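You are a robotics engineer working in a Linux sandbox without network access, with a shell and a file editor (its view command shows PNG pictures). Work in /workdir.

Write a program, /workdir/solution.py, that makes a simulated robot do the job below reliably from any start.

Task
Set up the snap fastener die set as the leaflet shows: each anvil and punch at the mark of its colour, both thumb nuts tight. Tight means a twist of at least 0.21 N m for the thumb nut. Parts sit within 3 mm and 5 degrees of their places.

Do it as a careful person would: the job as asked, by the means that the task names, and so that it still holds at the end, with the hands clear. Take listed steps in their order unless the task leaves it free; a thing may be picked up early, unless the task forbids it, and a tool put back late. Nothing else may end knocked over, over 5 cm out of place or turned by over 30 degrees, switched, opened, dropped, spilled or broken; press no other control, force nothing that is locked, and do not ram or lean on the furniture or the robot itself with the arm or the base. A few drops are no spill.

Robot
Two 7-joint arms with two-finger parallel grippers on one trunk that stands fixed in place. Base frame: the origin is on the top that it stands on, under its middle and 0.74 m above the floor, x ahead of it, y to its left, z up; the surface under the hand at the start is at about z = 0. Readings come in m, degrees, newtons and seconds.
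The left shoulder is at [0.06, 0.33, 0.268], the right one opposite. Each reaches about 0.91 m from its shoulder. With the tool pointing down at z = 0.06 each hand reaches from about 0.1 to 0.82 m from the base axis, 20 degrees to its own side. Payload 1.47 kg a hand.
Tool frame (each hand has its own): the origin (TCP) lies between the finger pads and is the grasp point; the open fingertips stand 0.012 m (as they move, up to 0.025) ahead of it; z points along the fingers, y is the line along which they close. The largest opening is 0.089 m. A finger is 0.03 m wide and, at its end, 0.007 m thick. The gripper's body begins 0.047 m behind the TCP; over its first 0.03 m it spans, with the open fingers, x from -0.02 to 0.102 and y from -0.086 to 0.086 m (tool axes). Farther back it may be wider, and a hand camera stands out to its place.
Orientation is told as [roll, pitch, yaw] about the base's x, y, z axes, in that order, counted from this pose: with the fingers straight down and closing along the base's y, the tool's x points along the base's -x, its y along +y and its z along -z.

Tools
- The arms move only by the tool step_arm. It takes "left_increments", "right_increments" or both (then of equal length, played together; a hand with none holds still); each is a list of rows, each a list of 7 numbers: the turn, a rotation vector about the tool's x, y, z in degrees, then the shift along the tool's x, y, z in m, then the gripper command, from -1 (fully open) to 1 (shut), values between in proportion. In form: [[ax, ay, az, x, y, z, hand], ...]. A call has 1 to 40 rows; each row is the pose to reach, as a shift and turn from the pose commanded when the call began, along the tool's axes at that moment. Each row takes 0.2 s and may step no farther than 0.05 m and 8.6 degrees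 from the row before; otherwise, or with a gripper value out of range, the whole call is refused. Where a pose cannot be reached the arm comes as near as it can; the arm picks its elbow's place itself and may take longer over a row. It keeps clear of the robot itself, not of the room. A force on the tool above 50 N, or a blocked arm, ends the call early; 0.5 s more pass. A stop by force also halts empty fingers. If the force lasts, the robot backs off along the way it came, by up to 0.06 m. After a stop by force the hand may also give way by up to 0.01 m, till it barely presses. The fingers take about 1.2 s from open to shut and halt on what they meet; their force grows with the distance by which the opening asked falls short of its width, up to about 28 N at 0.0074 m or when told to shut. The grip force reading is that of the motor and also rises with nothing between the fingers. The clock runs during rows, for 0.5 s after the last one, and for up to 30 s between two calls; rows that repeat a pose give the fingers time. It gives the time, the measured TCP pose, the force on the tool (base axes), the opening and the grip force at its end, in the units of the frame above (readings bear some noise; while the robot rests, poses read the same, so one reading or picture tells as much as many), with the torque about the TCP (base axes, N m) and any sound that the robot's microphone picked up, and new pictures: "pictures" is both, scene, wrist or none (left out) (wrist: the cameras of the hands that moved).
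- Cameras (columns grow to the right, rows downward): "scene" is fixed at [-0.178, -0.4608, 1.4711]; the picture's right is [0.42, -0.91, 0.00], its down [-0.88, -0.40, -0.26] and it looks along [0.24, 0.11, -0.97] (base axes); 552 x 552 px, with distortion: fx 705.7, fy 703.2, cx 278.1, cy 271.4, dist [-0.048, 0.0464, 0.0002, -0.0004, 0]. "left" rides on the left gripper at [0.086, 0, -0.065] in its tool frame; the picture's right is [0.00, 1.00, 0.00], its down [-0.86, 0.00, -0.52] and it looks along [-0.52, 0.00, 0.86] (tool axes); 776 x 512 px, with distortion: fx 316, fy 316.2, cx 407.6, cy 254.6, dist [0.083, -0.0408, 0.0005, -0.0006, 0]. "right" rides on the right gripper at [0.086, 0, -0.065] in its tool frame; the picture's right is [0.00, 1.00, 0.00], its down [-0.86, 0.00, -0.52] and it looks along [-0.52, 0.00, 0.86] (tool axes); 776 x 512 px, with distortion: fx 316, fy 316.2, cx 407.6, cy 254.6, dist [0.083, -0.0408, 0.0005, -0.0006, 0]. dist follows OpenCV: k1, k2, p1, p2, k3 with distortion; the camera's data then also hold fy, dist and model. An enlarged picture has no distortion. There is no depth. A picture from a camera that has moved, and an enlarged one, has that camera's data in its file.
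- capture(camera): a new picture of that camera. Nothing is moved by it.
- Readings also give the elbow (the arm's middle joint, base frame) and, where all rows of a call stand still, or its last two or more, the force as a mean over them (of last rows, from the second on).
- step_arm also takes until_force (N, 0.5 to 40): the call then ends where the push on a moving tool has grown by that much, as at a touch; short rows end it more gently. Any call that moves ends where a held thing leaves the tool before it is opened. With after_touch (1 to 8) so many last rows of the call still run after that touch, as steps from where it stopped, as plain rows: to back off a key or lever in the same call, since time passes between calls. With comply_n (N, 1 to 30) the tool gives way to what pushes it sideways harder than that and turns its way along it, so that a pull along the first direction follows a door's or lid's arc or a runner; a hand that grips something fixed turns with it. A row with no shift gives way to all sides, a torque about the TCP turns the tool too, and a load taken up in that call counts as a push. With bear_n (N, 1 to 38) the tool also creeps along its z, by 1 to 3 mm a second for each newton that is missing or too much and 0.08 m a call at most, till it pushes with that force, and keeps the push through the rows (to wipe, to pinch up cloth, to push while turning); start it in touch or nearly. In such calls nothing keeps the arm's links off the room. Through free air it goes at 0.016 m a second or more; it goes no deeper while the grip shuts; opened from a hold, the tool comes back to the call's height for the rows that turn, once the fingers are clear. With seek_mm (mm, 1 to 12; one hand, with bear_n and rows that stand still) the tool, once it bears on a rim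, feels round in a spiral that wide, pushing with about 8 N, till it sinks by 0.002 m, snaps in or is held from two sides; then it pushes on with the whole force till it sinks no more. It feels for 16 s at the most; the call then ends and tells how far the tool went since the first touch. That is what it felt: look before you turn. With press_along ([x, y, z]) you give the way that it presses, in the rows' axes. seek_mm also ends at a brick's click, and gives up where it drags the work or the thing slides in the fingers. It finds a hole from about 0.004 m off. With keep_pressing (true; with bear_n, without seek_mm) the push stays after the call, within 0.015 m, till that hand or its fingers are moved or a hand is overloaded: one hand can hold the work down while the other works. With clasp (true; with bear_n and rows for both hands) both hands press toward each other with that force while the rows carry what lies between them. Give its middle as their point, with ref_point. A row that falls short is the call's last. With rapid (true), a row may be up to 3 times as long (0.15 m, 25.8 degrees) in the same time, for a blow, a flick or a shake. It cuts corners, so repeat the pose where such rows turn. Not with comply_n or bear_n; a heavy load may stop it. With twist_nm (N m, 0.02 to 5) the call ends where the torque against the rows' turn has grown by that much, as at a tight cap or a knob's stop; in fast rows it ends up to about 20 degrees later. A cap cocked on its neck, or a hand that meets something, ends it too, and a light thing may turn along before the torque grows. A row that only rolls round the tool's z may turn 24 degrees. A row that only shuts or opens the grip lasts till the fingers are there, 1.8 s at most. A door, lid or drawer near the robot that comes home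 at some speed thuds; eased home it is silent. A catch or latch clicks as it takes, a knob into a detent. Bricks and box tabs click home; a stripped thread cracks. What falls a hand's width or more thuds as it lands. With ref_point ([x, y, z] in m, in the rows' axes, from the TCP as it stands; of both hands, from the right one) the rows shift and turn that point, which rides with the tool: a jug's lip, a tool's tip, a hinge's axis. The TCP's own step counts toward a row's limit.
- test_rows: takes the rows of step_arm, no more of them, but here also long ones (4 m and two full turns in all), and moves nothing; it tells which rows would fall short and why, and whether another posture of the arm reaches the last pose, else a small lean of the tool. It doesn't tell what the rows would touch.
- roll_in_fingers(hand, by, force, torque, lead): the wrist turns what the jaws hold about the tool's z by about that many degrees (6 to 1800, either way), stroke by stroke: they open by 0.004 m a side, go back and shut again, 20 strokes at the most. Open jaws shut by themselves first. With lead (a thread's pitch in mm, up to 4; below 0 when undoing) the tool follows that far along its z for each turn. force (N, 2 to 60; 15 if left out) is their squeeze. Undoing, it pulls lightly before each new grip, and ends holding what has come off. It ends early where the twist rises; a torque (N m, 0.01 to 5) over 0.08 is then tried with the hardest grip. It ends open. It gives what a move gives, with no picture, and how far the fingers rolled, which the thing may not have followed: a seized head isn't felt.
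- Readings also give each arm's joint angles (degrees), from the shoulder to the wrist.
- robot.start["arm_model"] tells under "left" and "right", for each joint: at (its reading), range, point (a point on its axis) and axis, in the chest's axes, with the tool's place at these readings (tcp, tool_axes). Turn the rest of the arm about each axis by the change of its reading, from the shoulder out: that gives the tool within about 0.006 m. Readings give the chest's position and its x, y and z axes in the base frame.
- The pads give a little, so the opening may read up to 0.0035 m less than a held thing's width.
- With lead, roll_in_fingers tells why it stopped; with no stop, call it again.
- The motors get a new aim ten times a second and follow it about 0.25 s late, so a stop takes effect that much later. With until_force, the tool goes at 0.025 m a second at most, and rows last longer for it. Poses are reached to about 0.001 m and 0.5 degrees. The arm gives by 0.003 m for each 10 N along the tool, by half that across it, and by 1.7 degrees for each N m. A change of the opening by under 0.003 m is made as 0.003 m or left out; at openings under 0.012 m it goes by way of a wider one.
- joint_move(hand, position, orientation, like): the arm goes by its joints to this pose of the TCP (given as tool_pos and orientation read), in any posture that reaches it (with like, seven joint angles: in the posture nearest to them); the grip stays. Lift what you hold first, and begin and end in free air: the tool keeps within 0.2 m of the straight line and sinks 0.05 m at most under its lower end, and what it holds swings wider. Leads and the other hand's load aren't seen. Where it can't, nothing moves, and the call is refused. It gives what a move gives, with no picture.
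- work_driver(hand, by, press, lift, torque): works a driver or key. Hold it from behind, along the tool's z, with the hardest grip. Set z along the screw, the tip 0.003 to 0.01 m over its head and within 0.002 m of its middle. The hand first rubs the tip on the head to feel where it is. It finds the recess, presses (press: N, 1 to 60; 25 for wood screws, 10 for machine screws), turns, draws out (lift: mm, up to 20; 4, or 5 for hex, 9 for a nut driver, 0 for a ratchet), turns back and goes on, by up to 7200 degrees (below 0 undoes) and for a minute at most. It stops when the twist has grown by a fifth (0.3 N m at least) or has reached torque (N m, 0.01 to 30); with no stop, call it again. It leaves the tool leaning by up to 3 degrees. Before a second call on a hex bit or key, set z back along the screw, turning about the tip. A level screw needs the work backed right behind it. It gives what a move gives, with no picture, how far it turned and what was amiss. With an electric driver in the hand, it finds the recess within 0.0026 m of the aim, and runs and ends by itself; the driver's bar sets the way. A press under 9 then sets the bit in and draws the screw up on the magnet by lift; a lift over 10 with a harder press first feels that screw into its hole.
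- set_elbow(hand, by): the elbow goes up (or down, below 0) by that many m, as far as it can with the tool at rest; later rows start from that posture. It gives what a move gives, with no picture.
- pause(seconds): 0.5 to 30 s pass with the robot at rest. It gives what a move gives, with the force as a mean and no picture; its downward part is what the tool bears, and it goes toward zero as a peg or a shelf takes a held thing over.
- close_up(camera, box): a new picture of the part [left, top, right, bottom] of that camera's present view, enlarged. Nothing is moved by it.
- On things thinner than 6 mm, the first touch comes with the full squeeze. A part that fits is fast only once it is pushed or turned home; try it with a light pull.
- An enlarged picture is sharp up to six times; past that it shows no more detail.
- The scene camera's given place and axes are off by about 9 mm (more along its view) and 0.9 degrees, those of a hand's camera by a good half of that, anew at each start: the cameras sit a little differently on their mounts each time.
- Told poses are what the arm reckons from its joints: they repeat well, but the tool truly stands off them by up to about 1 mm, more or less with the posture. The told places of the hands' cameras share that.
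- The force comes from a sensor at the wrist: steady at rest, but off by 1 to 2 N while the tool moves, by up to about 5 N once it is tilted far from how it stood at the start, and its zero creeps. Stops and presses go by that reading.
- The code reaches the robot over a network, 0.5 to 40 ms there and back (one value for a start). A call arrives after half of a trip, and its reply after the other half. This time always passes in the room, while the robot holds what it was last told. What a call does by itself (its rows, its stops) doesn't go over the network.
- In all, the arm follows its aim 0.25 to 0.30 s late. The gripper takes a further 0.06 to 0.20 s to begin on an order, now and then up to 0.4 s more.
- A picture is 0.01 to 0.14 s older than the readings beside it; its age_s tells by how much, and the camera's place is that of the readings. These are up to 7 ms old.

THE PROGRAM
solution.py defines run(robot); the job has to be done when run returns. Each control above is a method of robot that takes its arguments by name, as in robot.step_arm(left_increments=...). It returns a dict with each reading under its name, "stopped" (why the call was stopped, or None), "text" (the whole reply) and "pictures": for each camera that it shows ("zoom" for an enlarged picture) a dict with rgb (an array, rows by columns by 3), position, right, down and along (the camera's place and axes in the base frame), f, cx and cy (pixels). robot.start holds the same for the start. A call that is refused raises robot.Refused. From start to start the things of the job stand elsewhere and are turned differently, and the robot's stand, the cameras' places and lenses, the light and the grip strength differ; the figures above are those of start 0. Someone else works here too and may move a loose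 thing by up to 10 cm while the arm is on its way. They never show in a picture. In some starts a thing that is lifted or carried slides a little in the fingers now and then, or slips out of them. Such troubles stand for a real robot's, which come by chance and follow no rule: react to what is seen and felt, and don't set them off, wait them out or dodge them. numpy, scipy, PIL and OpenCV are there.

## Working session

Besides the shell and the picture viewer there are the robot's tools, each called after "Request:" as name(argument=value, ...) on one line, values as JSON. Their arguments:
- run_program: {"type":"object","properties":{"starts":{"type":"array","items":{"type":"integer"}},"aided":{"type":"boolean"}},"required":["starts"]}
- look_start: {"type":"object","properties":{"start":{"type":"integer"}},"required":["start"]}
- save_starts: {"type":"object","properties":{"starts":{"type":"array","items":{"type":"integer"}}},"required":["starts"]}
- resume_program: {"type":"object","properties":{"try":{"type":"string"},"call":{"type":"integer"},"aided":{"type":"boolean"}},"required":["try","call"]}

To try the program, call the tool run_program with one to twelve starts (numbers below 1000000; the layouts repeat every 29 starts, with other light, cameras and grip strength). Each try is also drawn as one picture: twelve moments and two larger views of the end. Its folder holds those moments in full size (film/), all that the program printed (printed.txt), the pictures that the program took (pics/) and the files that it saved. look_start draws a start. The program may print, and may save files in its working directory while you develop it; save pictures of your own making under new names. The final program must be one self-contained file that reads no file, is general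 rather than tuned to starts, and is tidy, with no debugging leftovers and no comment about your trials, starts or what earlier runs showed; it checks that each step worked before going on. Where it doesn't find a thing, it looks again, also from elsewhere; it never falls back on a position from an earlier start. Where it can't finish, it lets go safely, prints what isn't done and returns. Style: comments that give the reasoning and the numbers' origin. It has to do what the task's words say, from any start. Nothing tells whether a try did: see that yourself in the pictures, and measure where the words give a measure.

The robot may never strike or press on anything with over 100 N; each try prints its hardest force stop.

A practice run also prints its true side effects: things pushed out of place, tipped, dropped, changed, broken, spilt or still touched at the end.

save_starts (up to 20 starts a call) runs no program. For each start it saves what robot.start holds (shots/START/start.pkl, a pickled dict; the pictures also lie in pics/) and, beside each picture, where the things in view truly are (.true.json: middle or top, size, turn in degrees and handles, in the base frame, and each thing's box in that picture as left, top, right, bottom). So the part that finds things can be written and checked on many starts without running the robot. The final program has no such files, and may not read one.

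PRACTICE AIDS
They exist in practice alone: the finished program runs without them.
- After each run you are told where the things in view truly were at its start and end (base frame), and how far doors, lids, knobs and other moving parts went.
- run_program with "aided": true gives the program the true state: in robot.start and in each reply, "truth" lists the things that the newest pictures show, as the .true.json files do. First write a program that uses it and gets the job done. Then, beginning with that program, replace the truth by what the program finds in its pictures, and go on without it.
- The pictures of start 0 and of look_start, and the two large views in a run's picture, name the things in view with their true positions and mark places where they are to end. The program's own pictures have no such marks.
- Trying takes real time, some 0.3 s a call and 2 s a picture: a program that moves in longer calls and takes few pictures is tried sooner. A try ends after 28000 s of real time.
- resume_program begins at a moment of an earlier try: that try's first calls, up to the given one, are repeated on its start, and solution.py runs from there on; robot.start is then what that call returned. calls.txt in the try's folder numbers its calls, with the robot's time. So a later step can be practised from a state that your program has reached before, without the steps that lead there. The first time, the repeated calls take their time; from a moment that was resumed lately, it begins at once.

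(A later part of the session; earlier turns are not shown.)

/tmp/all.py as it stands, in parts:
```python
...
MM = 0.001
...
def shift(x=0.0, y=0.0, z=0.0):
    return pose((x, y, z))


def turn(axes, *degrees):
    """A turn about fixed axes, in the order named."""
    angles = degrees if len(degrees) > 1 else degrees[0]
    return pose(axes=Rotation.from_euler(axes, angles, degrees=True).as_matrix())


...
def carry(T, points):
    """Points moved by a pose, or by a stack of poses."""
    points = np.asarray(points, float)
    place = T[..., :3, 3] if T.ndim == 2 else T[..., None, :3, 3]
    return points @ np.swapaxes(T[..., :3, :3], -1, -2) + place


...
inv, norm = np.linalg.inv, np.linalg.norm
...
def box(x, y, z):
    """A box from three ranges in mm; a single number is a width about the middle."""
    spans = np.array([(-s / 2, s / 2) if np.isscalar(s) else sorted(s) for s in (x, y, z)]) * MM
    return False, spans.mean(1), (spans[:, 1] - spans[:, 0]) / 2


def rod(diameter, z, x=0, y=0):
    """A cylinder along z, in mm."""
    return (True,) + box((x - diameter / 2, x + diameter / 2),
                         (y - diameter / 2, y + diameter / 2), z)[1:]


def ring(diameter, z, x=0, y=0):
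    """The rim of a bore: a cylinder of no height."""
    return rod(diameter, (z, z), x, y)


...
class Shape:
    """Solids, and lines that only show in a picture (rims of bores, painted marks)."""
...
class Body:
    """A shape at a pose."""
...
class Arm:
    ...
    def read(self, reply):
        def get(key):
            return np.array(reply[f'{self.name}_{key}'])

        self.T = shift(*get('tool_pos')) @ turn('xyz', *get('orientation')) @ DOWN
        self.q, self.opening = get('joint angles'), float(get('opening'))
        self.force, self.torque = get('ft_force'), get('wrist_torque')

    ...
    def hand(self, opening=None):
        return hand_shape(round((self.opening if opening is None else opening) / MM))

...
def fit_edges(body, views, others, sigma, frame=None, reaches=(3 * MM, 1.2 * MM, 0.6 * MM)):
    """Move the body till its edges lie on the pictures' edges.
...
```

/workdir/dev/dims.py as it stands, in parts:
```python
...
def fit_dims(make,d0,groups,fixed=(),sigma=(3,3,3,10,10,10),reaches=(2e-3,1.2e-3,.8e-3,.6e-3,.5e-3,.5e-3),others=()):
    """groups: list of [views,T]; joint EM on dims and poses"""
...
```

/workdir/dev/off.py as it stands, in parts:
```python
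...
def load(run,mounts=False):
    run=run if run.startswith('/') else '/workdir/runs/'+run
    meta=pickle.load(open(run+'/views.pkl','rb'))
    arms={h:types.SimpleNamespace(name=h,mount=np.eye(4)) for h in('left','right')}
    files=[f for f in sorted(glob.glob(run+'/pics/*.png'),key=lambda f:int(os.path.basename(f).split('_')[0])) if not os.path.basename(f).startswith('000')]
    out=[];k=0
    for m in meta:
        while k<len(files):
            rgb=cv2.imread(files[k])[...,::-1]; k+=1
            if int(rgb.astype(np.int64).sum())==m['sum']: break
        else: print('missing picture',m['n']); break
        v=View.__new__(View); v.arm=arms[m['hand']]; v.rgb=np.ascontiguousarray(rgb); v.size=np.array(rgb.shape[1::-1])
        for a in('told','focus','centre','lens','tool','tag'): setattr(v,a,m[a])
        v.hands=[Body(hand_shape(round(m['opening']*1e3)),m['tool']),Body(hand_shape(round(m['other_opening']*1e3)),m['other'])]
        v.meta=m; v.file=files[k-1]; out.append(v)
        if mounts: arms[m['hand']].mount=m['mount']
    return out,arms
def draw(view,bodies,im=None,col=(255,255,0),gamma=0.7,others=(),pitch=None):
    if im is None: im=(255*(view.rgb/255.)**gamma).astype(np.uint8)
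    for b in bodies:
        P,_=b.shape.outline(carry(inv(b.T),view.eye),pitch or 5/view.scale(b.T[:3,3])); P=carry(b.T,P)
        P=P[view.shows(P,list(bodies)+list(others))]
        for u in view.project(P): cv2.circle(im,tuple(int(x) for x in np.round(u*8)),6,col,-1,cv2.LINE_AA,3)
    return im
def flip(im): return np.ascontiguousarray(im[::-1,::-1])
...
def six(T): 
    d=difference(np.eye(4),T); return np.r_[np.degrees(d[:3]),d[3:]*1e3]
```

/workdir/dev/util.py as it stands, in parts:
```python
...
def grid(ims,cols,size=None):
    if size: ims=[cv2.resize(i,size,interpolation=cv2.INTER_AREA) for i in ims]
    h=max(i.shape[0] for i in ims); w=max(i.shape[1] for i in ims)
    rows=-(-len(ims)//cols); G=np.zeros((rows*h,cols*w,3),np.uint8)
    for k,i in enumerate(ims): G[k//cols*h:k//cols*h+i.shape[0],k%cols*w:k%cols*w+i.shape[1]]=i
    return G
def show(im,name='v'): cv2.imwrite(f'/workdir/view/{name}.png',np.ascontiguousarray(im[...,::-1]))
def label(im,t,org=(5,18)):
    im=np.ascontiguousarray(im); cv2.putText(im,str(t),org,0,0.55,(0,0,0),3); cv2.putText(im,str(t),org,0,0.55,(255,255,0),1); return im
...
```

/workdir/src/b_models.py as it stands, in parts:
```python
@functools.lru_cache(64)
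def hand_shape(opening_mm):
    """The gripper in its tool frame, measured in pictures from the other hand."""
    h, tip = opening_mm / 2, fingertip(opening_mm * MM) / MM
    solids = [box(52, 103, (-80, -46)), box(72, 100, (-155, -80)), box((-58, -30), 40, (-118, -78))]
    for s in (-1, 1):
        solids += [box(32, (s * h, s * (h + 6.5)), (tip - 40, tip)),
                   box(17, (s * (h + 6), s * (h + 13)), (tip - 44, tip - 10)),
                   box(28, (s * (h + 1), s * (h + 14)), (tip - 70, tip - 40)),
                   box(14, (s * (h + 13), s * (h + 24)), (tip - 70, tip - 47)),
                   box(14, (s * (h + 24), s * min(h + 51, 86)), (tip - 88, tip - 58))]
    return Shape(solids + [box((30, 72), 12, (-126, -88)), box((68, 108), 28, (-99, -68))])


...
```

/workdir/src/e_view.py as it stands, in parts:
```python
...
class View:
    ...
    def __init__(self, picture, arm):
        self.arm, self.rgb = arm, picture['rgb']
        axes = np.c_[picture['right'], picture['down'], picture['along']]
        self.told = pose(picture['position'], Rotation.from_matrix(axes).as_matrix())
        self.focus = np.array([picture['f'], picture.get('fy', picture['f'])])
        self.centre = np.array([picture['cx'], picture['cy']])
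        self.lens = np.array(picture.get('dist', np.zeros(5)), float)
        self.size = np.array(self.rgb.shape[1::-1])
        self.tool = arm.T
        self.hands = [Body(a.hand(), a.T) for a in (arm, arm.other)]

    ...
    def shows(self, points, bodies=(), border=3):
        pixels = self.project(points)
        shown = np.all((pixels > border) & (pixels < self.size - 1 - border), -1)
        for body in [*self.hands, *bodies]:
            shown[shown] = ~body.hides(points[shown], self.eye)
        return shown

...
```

```bash
cd /workdir/dev; cat >> off.py <<'E'
def load_cal(run):
    views,arms=load(run); d,out=pickle.load(open('/workdir/dev/cal.pkl','rb')); S,m=out[run]
    for h in arms: arms[h].mount=m[h]
    return views,S
def gam(im,g=0.7): return (255*(im/255.)**g).astype(np.uint8)
E
cat > t2.py <<'E'
from off import *
for run in('007_start9','007_start19'):
    views,S=load_cal(run)
    for v in views:
        t=v.meta.get('truth')
        print(v.meta['n'],v.tag,v.arm.name,t and (t['tilt'],t['centre']),v.size,round(v.focus[0]),end=' | ')
    print()
views,S=load_cal('007_start9'); v2,_=load_cal('007_start19')
ims=[label(flip(gam(v.rgb)),f"{v.meta['n']} {v.tag} {v.meta['truth']['tilt']}") for v in views+v2 if v.tag=='anvil']
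show(grid(ims,4,(440,290)))
E
python3 t2.py
```

```text
0 survey right None [776 512] 316 | 1 survey right None [776 512] 316 | 2 shoe right None [776 513] 760 | 3 shoe right None [776 513] 531 | 4 shoe part right None [776 513] 977 | 5 shoe part right None [776 513] 1550 | 6 shoe right None [776 513] 756 | 7 shoe right None [776 513] 578 | 8 shoe part right None [776 513] 1732 | 9 shoe part right None [776 513] 1159 | 10 shoe right None [776 513] 606 | 11 shoe part right None [776 513] 1453 | 12 shoe part right None [776 513] 900 | 13 urethane spring right (0, [0.252, -0.381, 0.01]) [776 513] 1900 | 14 urethane spring right (0, [0.252, -0.381, 0.01]) [776 513] 1897 | 15 urethane spring right (0, [0.252, -0.381, 0.01]) [776 513] 1908 | 16 guide plate right (0, [0.379, -0.288, 0.01]) [776 513] 612 | 17 guide plate right (0, [0.379, -0.288, 0.01]) [776 513] 780 | 18 guide plate right (0, [0.379, -0.288, 0.01]) [776 513] 531 | 19 pillar spacer right (0, [0.184, -0.286, 0.02]) [776 513] 1908 | 20 pillar spacer right (0, [0.184, -0.286, 0.02]) [776 513] 1894 | 21 thumb nut right (0, [0.2, -0.428, 0.009]) [776 513] 1894 | 22 thumb nut right (0, [0.2, -0.428, 0.009]) [776 513] 1897 | 23 survey left None [776 512] 316 | 24 survey left None [776 512] 316 | 25 shoe left None [776 513] 767 | 26 shoe left None [776 513] 537 | 27 shoe part left None [776 513] 993 | 28 shoe part left None [776 513] 1551 | 29 shoe left None [776 513] 767 | 30 shoe left None [776 513] 540 | 31 shoe part left None [776 513] 1550 | 32 shoe part left None [776 513] 998 | 33 shoe left None [776 513] 612 | 34 shoe part left None [776 513] 1465 | 35 shoe part left None [776 513] 913 | 36 anvil left (0, [0.139, 0.071, 0.013]) [776 513] 1894 | 37 anvil left (0, [0.139, 0.071, 0.013]) [776 513] 1908 | 38 punch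 left (81, [0.425, 0.019, 0.01]) [776 513] 1908 | 39 anvil left (90, [0.275, 0.26, 0.011]) [776 513] 1908 | 40 anvil left (90, [0.275, 0.26, 0.011]) [776 513] 1892 | 41 anvil left (90, [0.275, 0.26, 0.011]) [776 513] 1894 | 42 punch left (0, [0.335, 0.16, 0.038]) [776 513] 1589 | 43 punch left (0, [0.335, 0.16, 0.038]) [776 513] 1570 | 44 punch left (0, [0.335, 0.16, 0.038]) [776 513] 1521 | 45 cloth fence left (0, [0.47, 0.154, 0.008]) [776 513] 1013 | 46 pillar spacer left (0, [0.45, -0.08, 0.02]) [776 513] 1894 | 47 finger guard left (0, [0.425, 0.24, 0.035]) [776 513] 992 | 
0 survey right None [776 512] 316 | 1 survey right None [776 512] 316 | 2 shoe right None [776 513] 763 | 3 shoe right None [776 513] 538 | 4 shoe part right None [776 513] 989 | 5 shoe part right None [776 513] 1552 | 6 shoe right None [776 513] 763 | 7 shoe right None [776 513] 538 | 8 shoe part right None [776 513] 1551 | 9 shoe part right None [776 513] 993 | 10 shoe right None [776 513] 612 | 11 shoe part right None [776 513] 1465 | 12 shoe part right None [776 513] 907 | 13 urethane spring right (0, [0.143, -0.134, 0.01]) [776 513] 1900 | 14 urethane spring right (0, [0.143, -0.134, 0.01]) [776 513] 1894 | 15 guide plate right (0, [0.429, -0.09, 0.01]) [776 513] 692 | 16 pillar spacer right (0, [0.288, -0.334, 0.02]) [776 513] 1908 | 17 pillar spacer right (0, [0.288, -0.334, 0.02]) [776 513] 1908 | 18 pillar spacer right (0, [0.288, -0.334, 0.02]) [776 513] 1892 | 19 thumb nut right (0, [0.203, -0.315, 0.009]) [776 513] 1900 | 20 thumb nut right (0, [0.203, -0.315, 0.009]) [776 513] 1892 | 21 survey left None [776 512] 316 | 22 survey left None [776 512] 316 | 23 shoe left None [776 513] 770 | 24 shoe left None [776 513] 538 | 25 shoe part left None [776 513] 993 | 26 shoe part left None [776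 513] 1561 | 27 shoe left None [776 513] 767 | 28 shoe left None [776 513] 540 | 29 shoe part left None [776 513] 1561 | 30 shoe part left None [776 513] 1001 | 31 shoe left None [776 513] 614 | 32 shoe part left None [776 513] 1465 | 33 shoe part left None [776 513] 913 | 34 anvil left (0, [0.188, 0.104, 0.013]) [776 513] 1908 | 35 anvil left (0, [0.188, 0.104, 0.013]) [776 513] 1894 | 36 punch left (180, [0.244, 0.09, 0.034]) [776 513] 1590 | 37 punch left (180, [0.244, 0.09, 0.034]) [776 513] 1892 | 38 punch left (180, [0.244, 0.09, 0.034]) [776 513] 1521 | 39 punch left (81, [0.275, 0.313, 0.01]) [776 513] 1590 | 40 punch left (81, [0.275, 0.313, 0.01]) [776 513] 1892 | 41 punch left (81, [0.275, 0.313, 0.01]) [776 513] 1900 | 42 punch left (0, [0.335, 0.21, 0.038]) [776 513] 1589 | 43 punch left (0, [0.335, 0.21, 0.038]) [776 513] 1908 | 44 punch left (0, [0.335, 0.21, 0.038]) [776 513] 1892 | 45 cloth fence left (0, [0.576, 0.245, 0.008]) [776 513] 1321 | 46 finger guard left (0, [0.425, 0.29, 0.035]) [776 513] 992 | 
```

View /workdir/view/v.png

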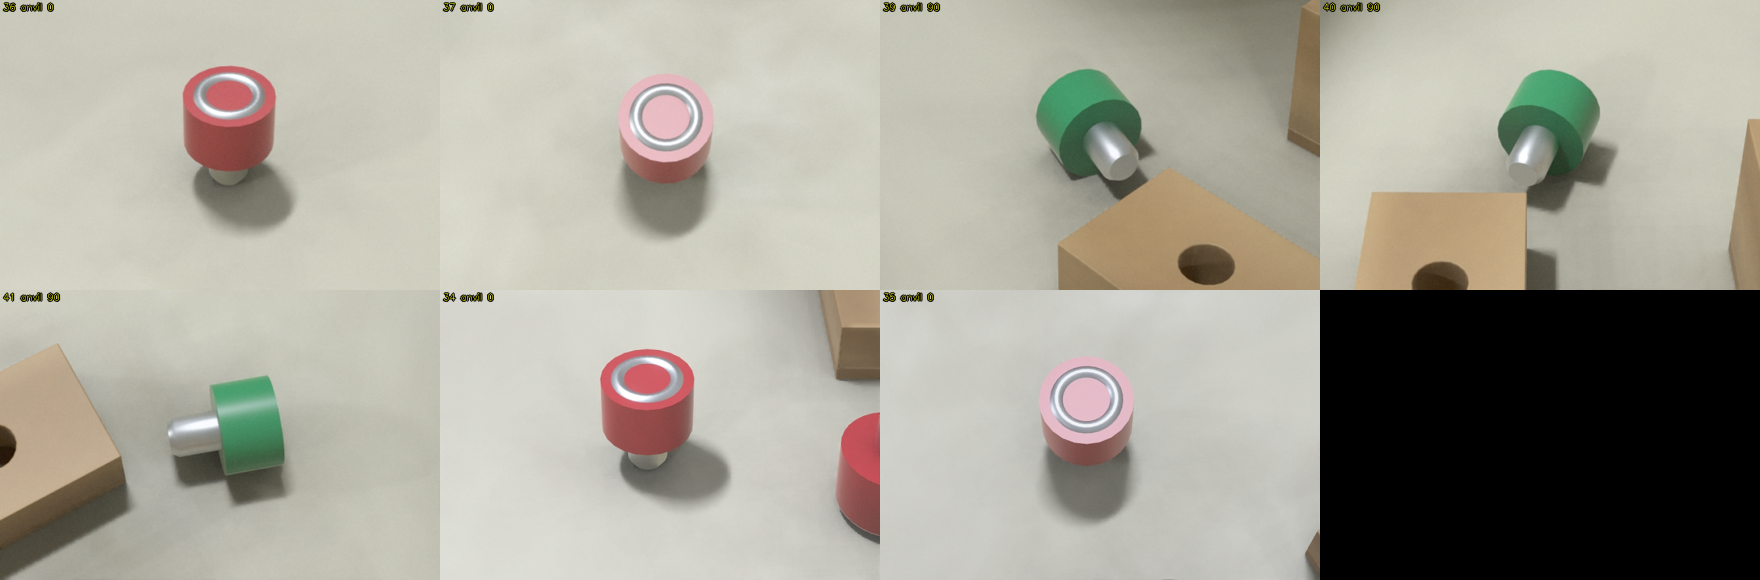

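```bash
cd /workdir/dev; cat > t2.py <<'E'
from off import *
views,S=load_cal('007_start9'); v2,_=load_cal('007_start19')
ims=[label(flip(gam(v.rgb)),f"{v.meta['n']} {v.tag} {v.meta['truth']['tilt']}") for v in views+v2 if v.tag in('punch','finger guard')]
show(grid(ims,4,(440,290)))
ims=[label(flip(gam(v.rgb)),f"{v.meta['n']} {v.tag} {v.meta['truth']['tilt']}") for v in [views[i] for i in (13,15,19,20,21,22,16,17,45)]+[v2[i] for i in (19,20,45)]]
show(grid(ims,4,(440,290)),'w')
E
python3 t2.py
```

```text
(no output)
```

View /workdir/view/v.png

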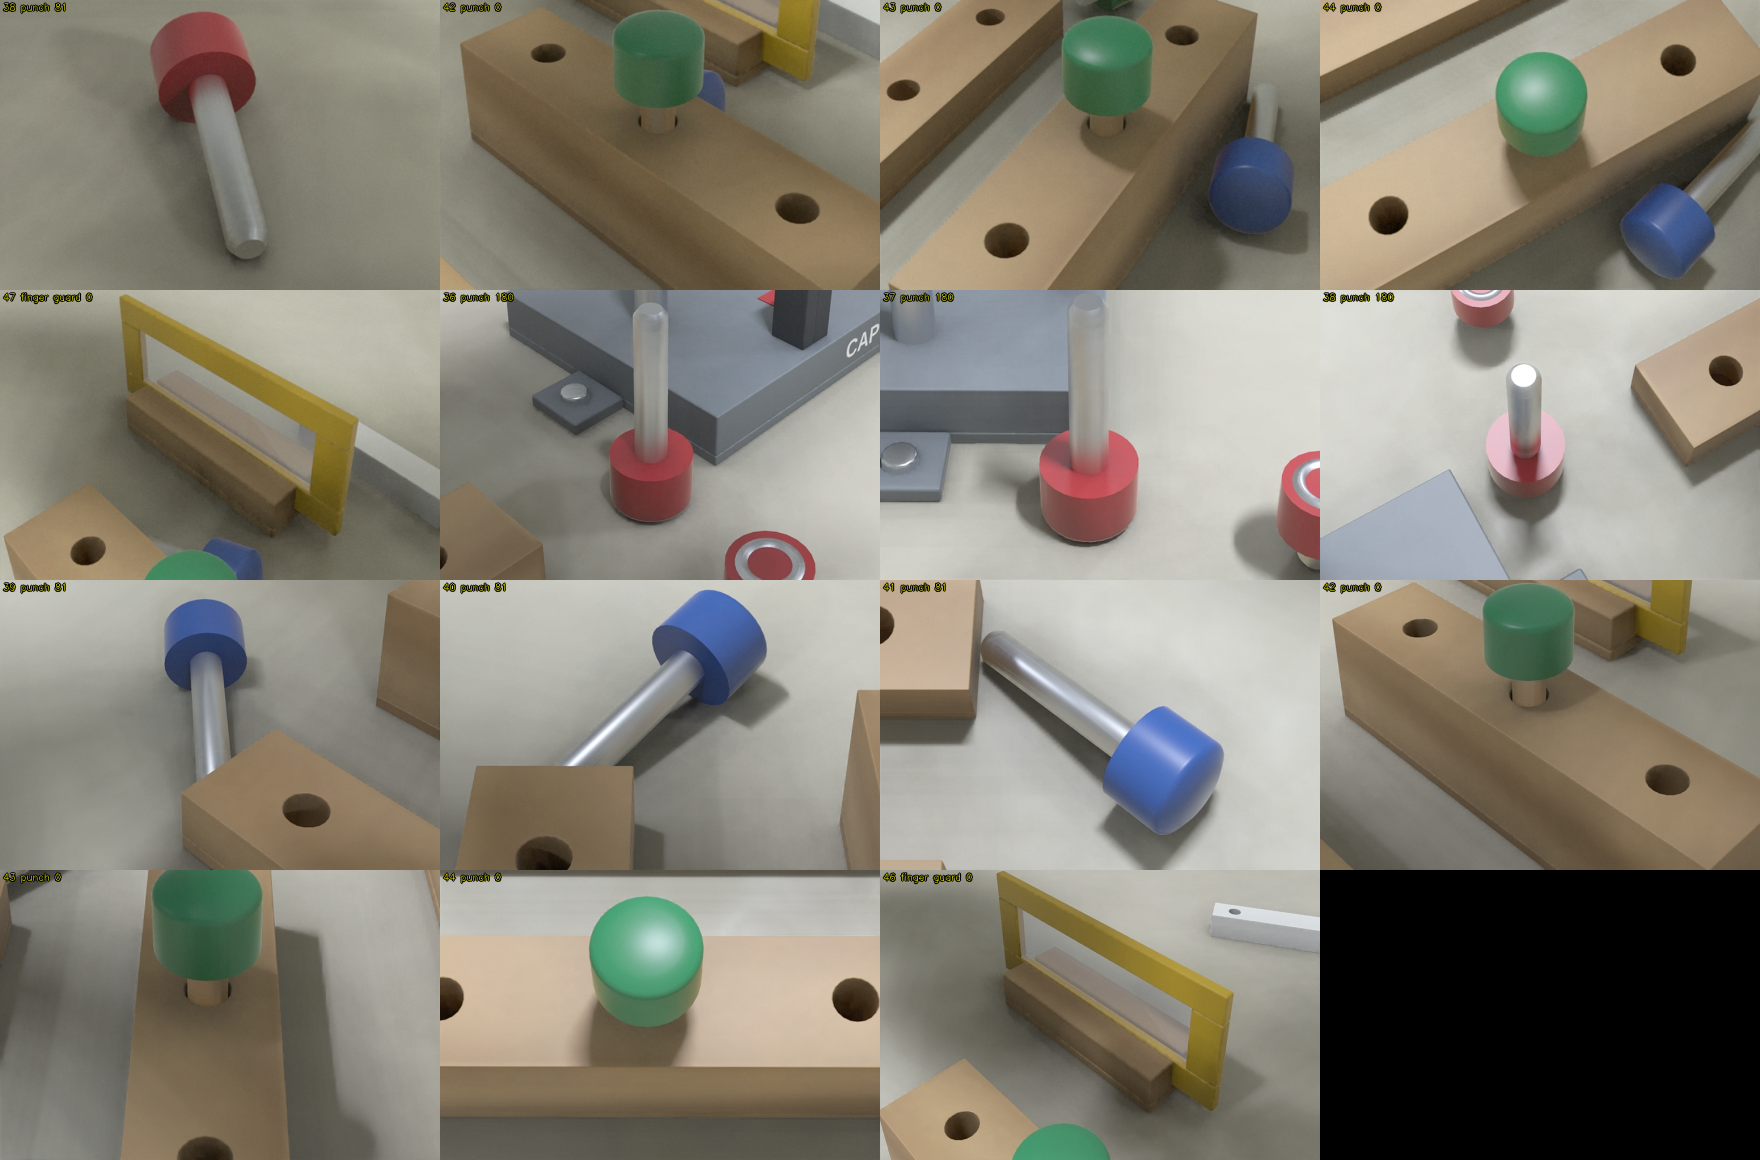

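View /workdir/view/w.png

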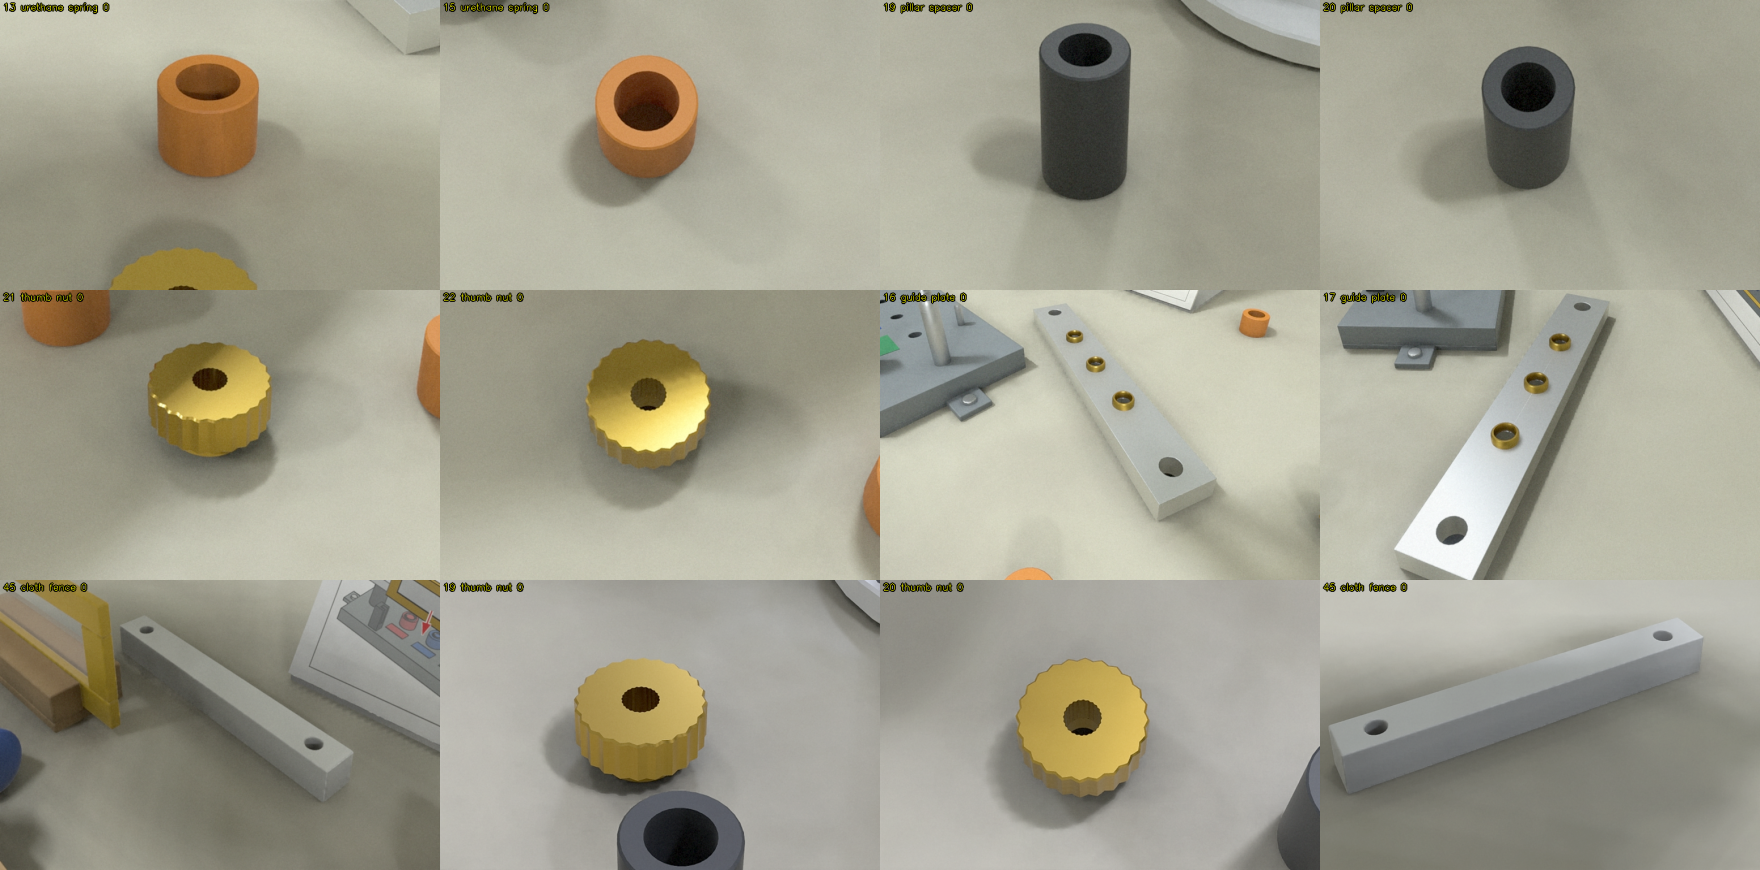

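```bash
cd /workdir/dev; cat > t3.py <<'E'
from dims import *
A,SA=load_cal('007_start9'); B,SB=load_cal('007_start19')
def grp(views,name,shape,H,lying=False):
    out=[]
    keyf=lambda v:tuple(v.meta['truth']['centre'])
    vs=[v for v in views if v.tag==name]
    for k in sorted({keyf(v) for v in vs}):
        g=[v for v in vs if keyf(v)==k]; t=g[0].meta['truth']
        best=None
        for yaw in ([t['yaw']] if t['tilt'] in(0,180) else range(0,360,15)):
            T=shift(*k)@shift(z=-0.0009)@turn('z',yaw)@turn('y',t['tilt'])@shift(z=-H/2e3)
            s=(1,1,2,3,3,2) if t['tilt'] in(0,180) else (2,2,10,3,3,2)
            T,sh=fit_edges(Body(shape,T),g,[],s,frame=shift(*k),reaches=(4e-3,2e-3,1e-3,.6e-3))
            if best is None or sh>best[1]: best=(T,sh)
        print(name,k,t['tilt'],len(g),round(best[1],2),(carry(best[0],[0,0,H/2e3])-k)*1e3)
        out.append([g,best[0]])
    return out
ims=[]
def do(name,make,d,H,fixed=()):
    G=grp(A,name,make(d),H)+grp(B,name,make(d),H)
    d=fit_dims(make,d,G,fixed=fixed,sigma=(1,1,1,1,1,1))
    for g,T in G: print('   ',carry(T,[0,0,H/2e3])*1e3,T[:3,2])
    for g,T in G[:3]: ims.append(flip(draw(g[0],[Body(make(d),T)])))
do('anvil',lambda d:Shape([rod(d['D'],(d['z1'],d['H'])),rod(d['d'],(d['c'],d['z1']))],[ring(d['tip'],d['t']),ring(d['r0'],d['H']),ring(d['r1'],d['H'])]),dict(D=22,z1=12,H=26,d=9,c=2,tip=6.5,t=0,r0=10.5,r1=16.5),26,fixed=('H',))
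do('punch',lambda d:Shape([rod(d['D'],(d['z1'],d['H'])),rod(d['d'],(d['c'],d['z1']))],[ring(d['tip'],d['t'])]),dict(D=25,z1=50,H=66,d=9.5,c=3,tip=6.5,t=0),68,fixed=('t',))
tube=lambda d:Shape([rod(d['D'],(0,d['H']))],[ring(d['d'],d['H'])])
do('urethane spring',tube,dict(D=25,H=20,d=16),20)
do('pillar spacer',tube,dict(D=22,H=40,d=13),40)
do('thumb nut',lambda d:Shape([rod(d['D'],(d['z1'],d['H'])),rod(d['hub'],(0,d['z1']))],[ring(d['d'],d['H'])]),dict(D=29.5,H=17,z1=6,hub=20,d=8.5),17,fixed=('H',))
do('guide plate',lambda d:Shape([box(d['L'],d['W'],(0,d['H']))]+[rod(d['D'],(d['H'],d['z']),x) for x in(-45,0,45)],[ring(d['d'],d['z'],x) for x in(-45,0,45)]+[ring(d['h'],d['H'],x) for x in(-100,100)]),dict(L=232,W=36,H=15,z=19,D=14.5,d=10.5,h=13),19)
do('cloth fence',lambda d:Shape([box(d['L'],d['W'],(0,d['H']))],[ring(d['h'],d['H'],x*d['x']) for x in(-1,1)]),dict(L=136,W=16,H=16,h=6.5,x=54.5),16)
do('finger guard',lambda d:Shape([box(d['L'],d['W'],(0,d['b'])),box(d['L'],d['W'],(d['t'],d['H']))]+[box((s*d['i'],s*d['L']/2),d['W'],(d['b'],d['t'])) for s in(-1,1)]),dict(L=140,W=5,H=60,b=14,t=48,i=56),60)
show(grid(ims,4,(440,290)))
E
python3 t3.py
```

```text
anvil (0.139, 0.071, 0.013) 0 2 0.95 [ 0.37  0.64 -0.14]
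anvil (0.275, 0.26, 0.011) 90 3 0.73 [-0.38  0.17 -0.18]
anvil (0.188, 0.104, 0.013) 0 2 0.89 [-0.41  0.09 -0.79]
D=21.80(0.03) z1=12.00(2.00) d=9.61(0.06) c=0.34(2.00) tip=7.15(0.13) t=0.06(0.06) r0=10.90(0.06) r1=16.85(0.05)
    [139.38  71.64  12.92] [ 0.   -0.01  1.  ]
    [274.61 260.17  10.87] [0.33 0.94 0.  ]
    [187.53 104.15  12.24] [ 0.01 -0.01  1.  ]
punch (0.335, 0.16, 0.038) 0 3 0.53 [-0.31  0.61 -0.39]
punch (0.425, 0.019, 0.01) 81 1 0.91 [ 1.38  0.82 -2.36]
punch (0.244, 0.09, 0.034) 180 3 0.86 [ 0.45 -0.51 -0.59]
punch (0.275, 0.313, 0.01) 81 3 0.66 [-0.06 -0.12 -0.94]
punch (0.335, 0.21, 0.038) 0 3 0.46 [-0.01 -0.06 -0.65]
D=24.78(0.02) z1=50.00(0.08) H=65.20(0.08) d=9.54(0.03) c=1.10(0.09) tip=6.60(0.09)
    [334.65 160.57  37.68] [ 0.   -0.01  1.  ]
    [424.89  19.84   8.93] [0.97 0.2  0.16]
    [244.47  89.47  33.31] [ 0. -0. -1.]
    [275.08 313.     9.24] [0.65 0.75 0.16]
    [334.95 210.05  37.94] [ 0.01 -0.01  1.  ]
urethane spring (0.252, -0.381, 0.01) 0 3 0.0 [ 0.   0.  -0.9]
urethane spring (0.143, -0.134, 0.01) 0 2 0.89 [-0.23  0.15 -1.23]
D=24.92(0.04) H=20.00(2.00) d=15.86(0.07)
    [ 252.  -381.     9.1] [0. 0. 1.]
    [ 142.78 -133.84    8.8 ] [0.01 0.01 1.  ]
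pillar spacer (0.184, -0.286, 0.02) 0 2 0.0 [ 0.   0.  -0.9]
pillar spacer (0.45, -0.08, 0.02) 0 1 0.95 [ 1.65  0.99 -2.57]
pillar spacer (0.288, -0.334, 0.02) 0 3 0.7 [-0.38  0.32 -0.62]
D=21.80(0.03) H=39.06(0.09) d=12.85(0.07)
    [ 184.  -286.    19.1] [0. 0. 1.]
    [450.26 -79.    19.36] [ 0.03 -0.    1.  ]
    [ 287.47 -333.72   20.38] [0.01 0.01 1.  ]
thumb nut (0.2, -0.428, 0.009) 0 2 0.0 [ 0.   0.  -0.9]
thumb nut (0.203, -0.315, 0.009) 0 2 0.86 [ 0.37  0.38 -0.85]
D=29.45(0.05) z1=6.00(2.00) hub=18.46(0.26) d=8.64(0.10)
    [ 200.  -428.     8.1] [0. 0. 1.]
    [ 203.36 -314.58    8.15] [-0.   -0.02  1.  ]
guide plate (0.379, -0.288, 0.01) 0 3 0.0 [ 0.   0.  -0.9]
guide plate (0.429, -0.09, 0.01) 0 1 0.85 [-0.18 -0.19 -2.16]
L=231.86(0.19) W=36.25(0.13) H=13.34(2.00) z=18.43(2.00) D=14.66(0.09) d=11.63(0.12) h=12.97(0.12)
    [ 379.  -288.     9.1] [0. 0. 1.]
    [428.59 -90.12   9.8 ] [ 0. -0.  1.]
cloth fence (0.47, 0.154, 0.008) 0 1 0.96 [ 0.33  2.24 -2.46]
cloth fence (0.576, 0.245, 0.008) 0 1 0.89 [ 0.04  0.18 -0.65]
L=136.31(0.45) W=15.83(0.11) H=15.50(0.12) h=6.94(0.10) x=55.12(0.20)
    [469.98 156.01   6.37] [-0.01 -0.    1.  ]
    [576.9  245.34   7.3 ] [-0.02 -0.01  1.  ]
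finger guard (0.425, 0.24, 0.035) 0 1 0.74 [ 0.32  1.99 -2.27]
finger guard (0.425, 0.29, 0.035) 0 1 0.68 [ 1.31  1.21 -2.45]
L=140.11(0.45) W=3.57(0.05) H=60.86(0.26) b=14.53(0.15) t=46.77(0.23) i=55.03(0.19)
    [425.44 241.93  32.64] [-0.01 -0.01  1.  ]
    [426.1  290.84  32.76] [-0.01 -0.01  1.  ]
```

View /workdir/view/v.png

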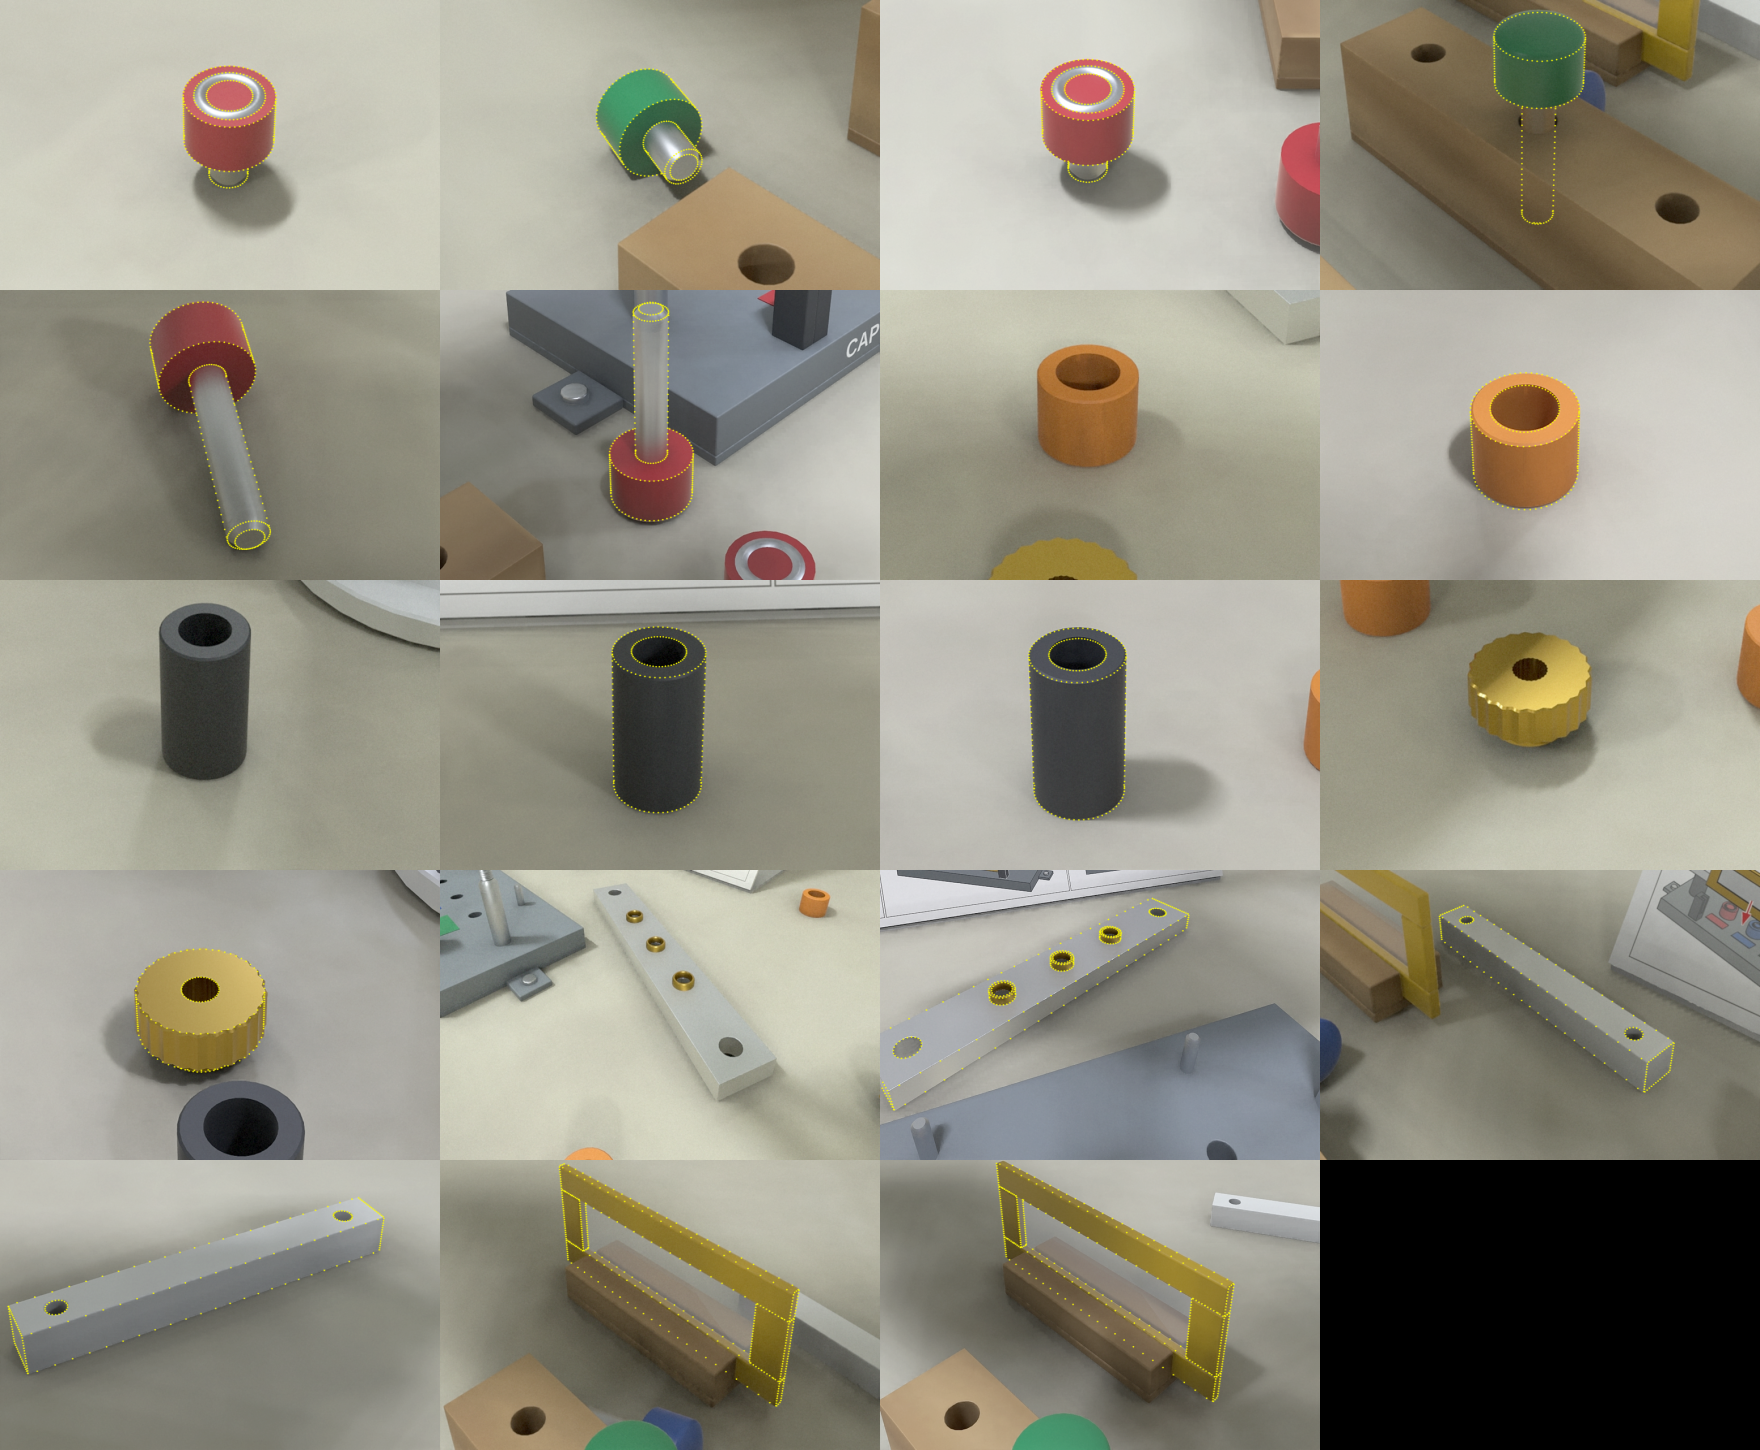

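```bash
cd /workdir; python3 - <<'E'
import re
s=open('src/b_models.py').read()
s=s.replace("def hand_shape(opening_mm):","def hand_shape(opening_mm, camera=True):")
s=s.replace("    return Shape(solids + [box((30, 72), 12, (-126, -88)), box((68, 108), 28, (-99, -68))])","    if camera:\n        solids += [box((30, 72), 12, (-126, -88)), box((68, 108), 28, (-99, -68))]\n    return Shape(solids)")
open('src/b_models.py','w').write(s)
s=open('src/e_view.py').read()
s=s.replace("self.hands = [Body(a.hand(), a.T) for a in (arm, arm.other)]","self.hands = [Body(hand_shape(round(a.opening / MM), a is not arm), a.T)\n                      for a in (arm, arm.other)]")
open('src/e_view.py','w').write(s)
s=open('dev/off.py').read()
s=s.replace("hand_shape(round(m['opening']*1e3))","hand_shape(round(m['opening']*1e3),False)")
open('dev/off.py','w').write(s)
E
cd dev; cat > t4.py <<'E'
from dims import *
A,SA=load_cal('007_start9'); B,SB=load_cal('007_start19')
def rack(d): return Shape([box(d['W'],d['L'],(0,d['H']))],[ring(d['h'],d['H'],0,y*d['p']) for y in(-1,0,1)])
def holder(d): return Shape([box((s*d['i'],s*d['W']/2),d['L'],(0,d['H'])) for s in(-1,1)])
ims=[]
for make,d,off in((rack,dict(W=34,L=140,H=18,h=10.5,p=50),(-.04,.27)),(rack,dict(W=34,L=140,H=45,h=10.5,p=50),(.04,.27)),(holder,dict(W=26,i=3,L=100,H=22),(.13,.35))):
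    G=[]
    for V,S in((A,SA),(B,SB)):
        T=S@shift(*off); vs=[v for v in V if v.arm.name=='left' and v.shows(T[None,:3,3]+[0,0,.03],border=-100)[0] and v.tag!='shoe']
        G.append([vs,T])
    d=fit_dims(make,d,G,sigma=(.1,.1,.3,1,1,.2),reaches=(5e-3,5e-3,4e-3,3e-3,2e-3,2e-3,1e-3,1e-3))
    for (vs,T),S in zip(G,(SA,SB)): print(six(inv(S)@T))
    for vs,T in G: ims+=[flip(draw(v,[Body(make(d),T)])) for v in (vs[1],vs[-2])]
show(grid(ims,4,(440,290)))
print([t for t in pickle.load(open('../shots/9/start.pkl','rb')).get('truth',[]) if t['name']=='leaflet'])
for s in range(20):
    for f in glob.glob(f'../shots/{s}/pics/*scene.true.json'):
        j=json.load(open(f)); j=j if isinstance(j,list) else j['things']
        print(s,[(t['name'],t['centre'],t['size'],t['yaw']) for t in j if t['name'] not in('anvil','punch','urethane spring','cloth fence','guide plate','pillar spacer','finger guard','thumb nut')])
show(grid([flip(gam(v.rgb)) for v in A+B if v.tag=='survey'],3,(620,409)),'w')
E
python3 t4.py
```

```text
W=33.94(0.07) L=149.40(0.18) H=17.68(0.11) h=9.41(0.11) p=49.91(0.10)
[ -0.06   0.01   0.1  -39.98 269.76   0.93]
[ -0.17  -0.1   -0.03 -40.12 269.19   0.59]
W=33.93(0.05) L=149.29(0.13) H=39.81(0.09) h=11.00(0.06) p=49.90(0.06)
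[  0.06  -0.03   0.06  39.92 270.03   0.84]
[  0.13  -0.03  -0.13  40.08 270.23   0.74]
W=35.49(0.09) i=1.97(0.05) L=98.98(0.15) H=19.07(0.09)
[  0.18  -0.11   0.1  129.18 349.92   1.18]
[ -0.1   -0.09  -0.04 129.49 349.36   1.46]
[]
0 []
1 [('leaflet', [0.557, -0.059, 0.133], [0.42, 0.193, 0.265], -88.0)]
2 []
3 []
4 [('leaflet', [0.602, 0.042, 0.133], [0.42, 0.193, 0.265], -92.0), ('binding reel', [0.665, 0.55, 0.013], [0.084, 0.084, 0.025], -90.0)]
5 []
6 []
7 []
8 []
9 []
10 []
11 []
12 []
13 [('leaflet', [0.577, 0.134, 0.133], [0.42, 0.193, 0.265], -88.0)]
14 []
15 []
16 []
17 [('leaflet', [0.604, 0.04, 0.133], [0.42, 0.193, 0.265], -90.0)]
18 []
19 []
```

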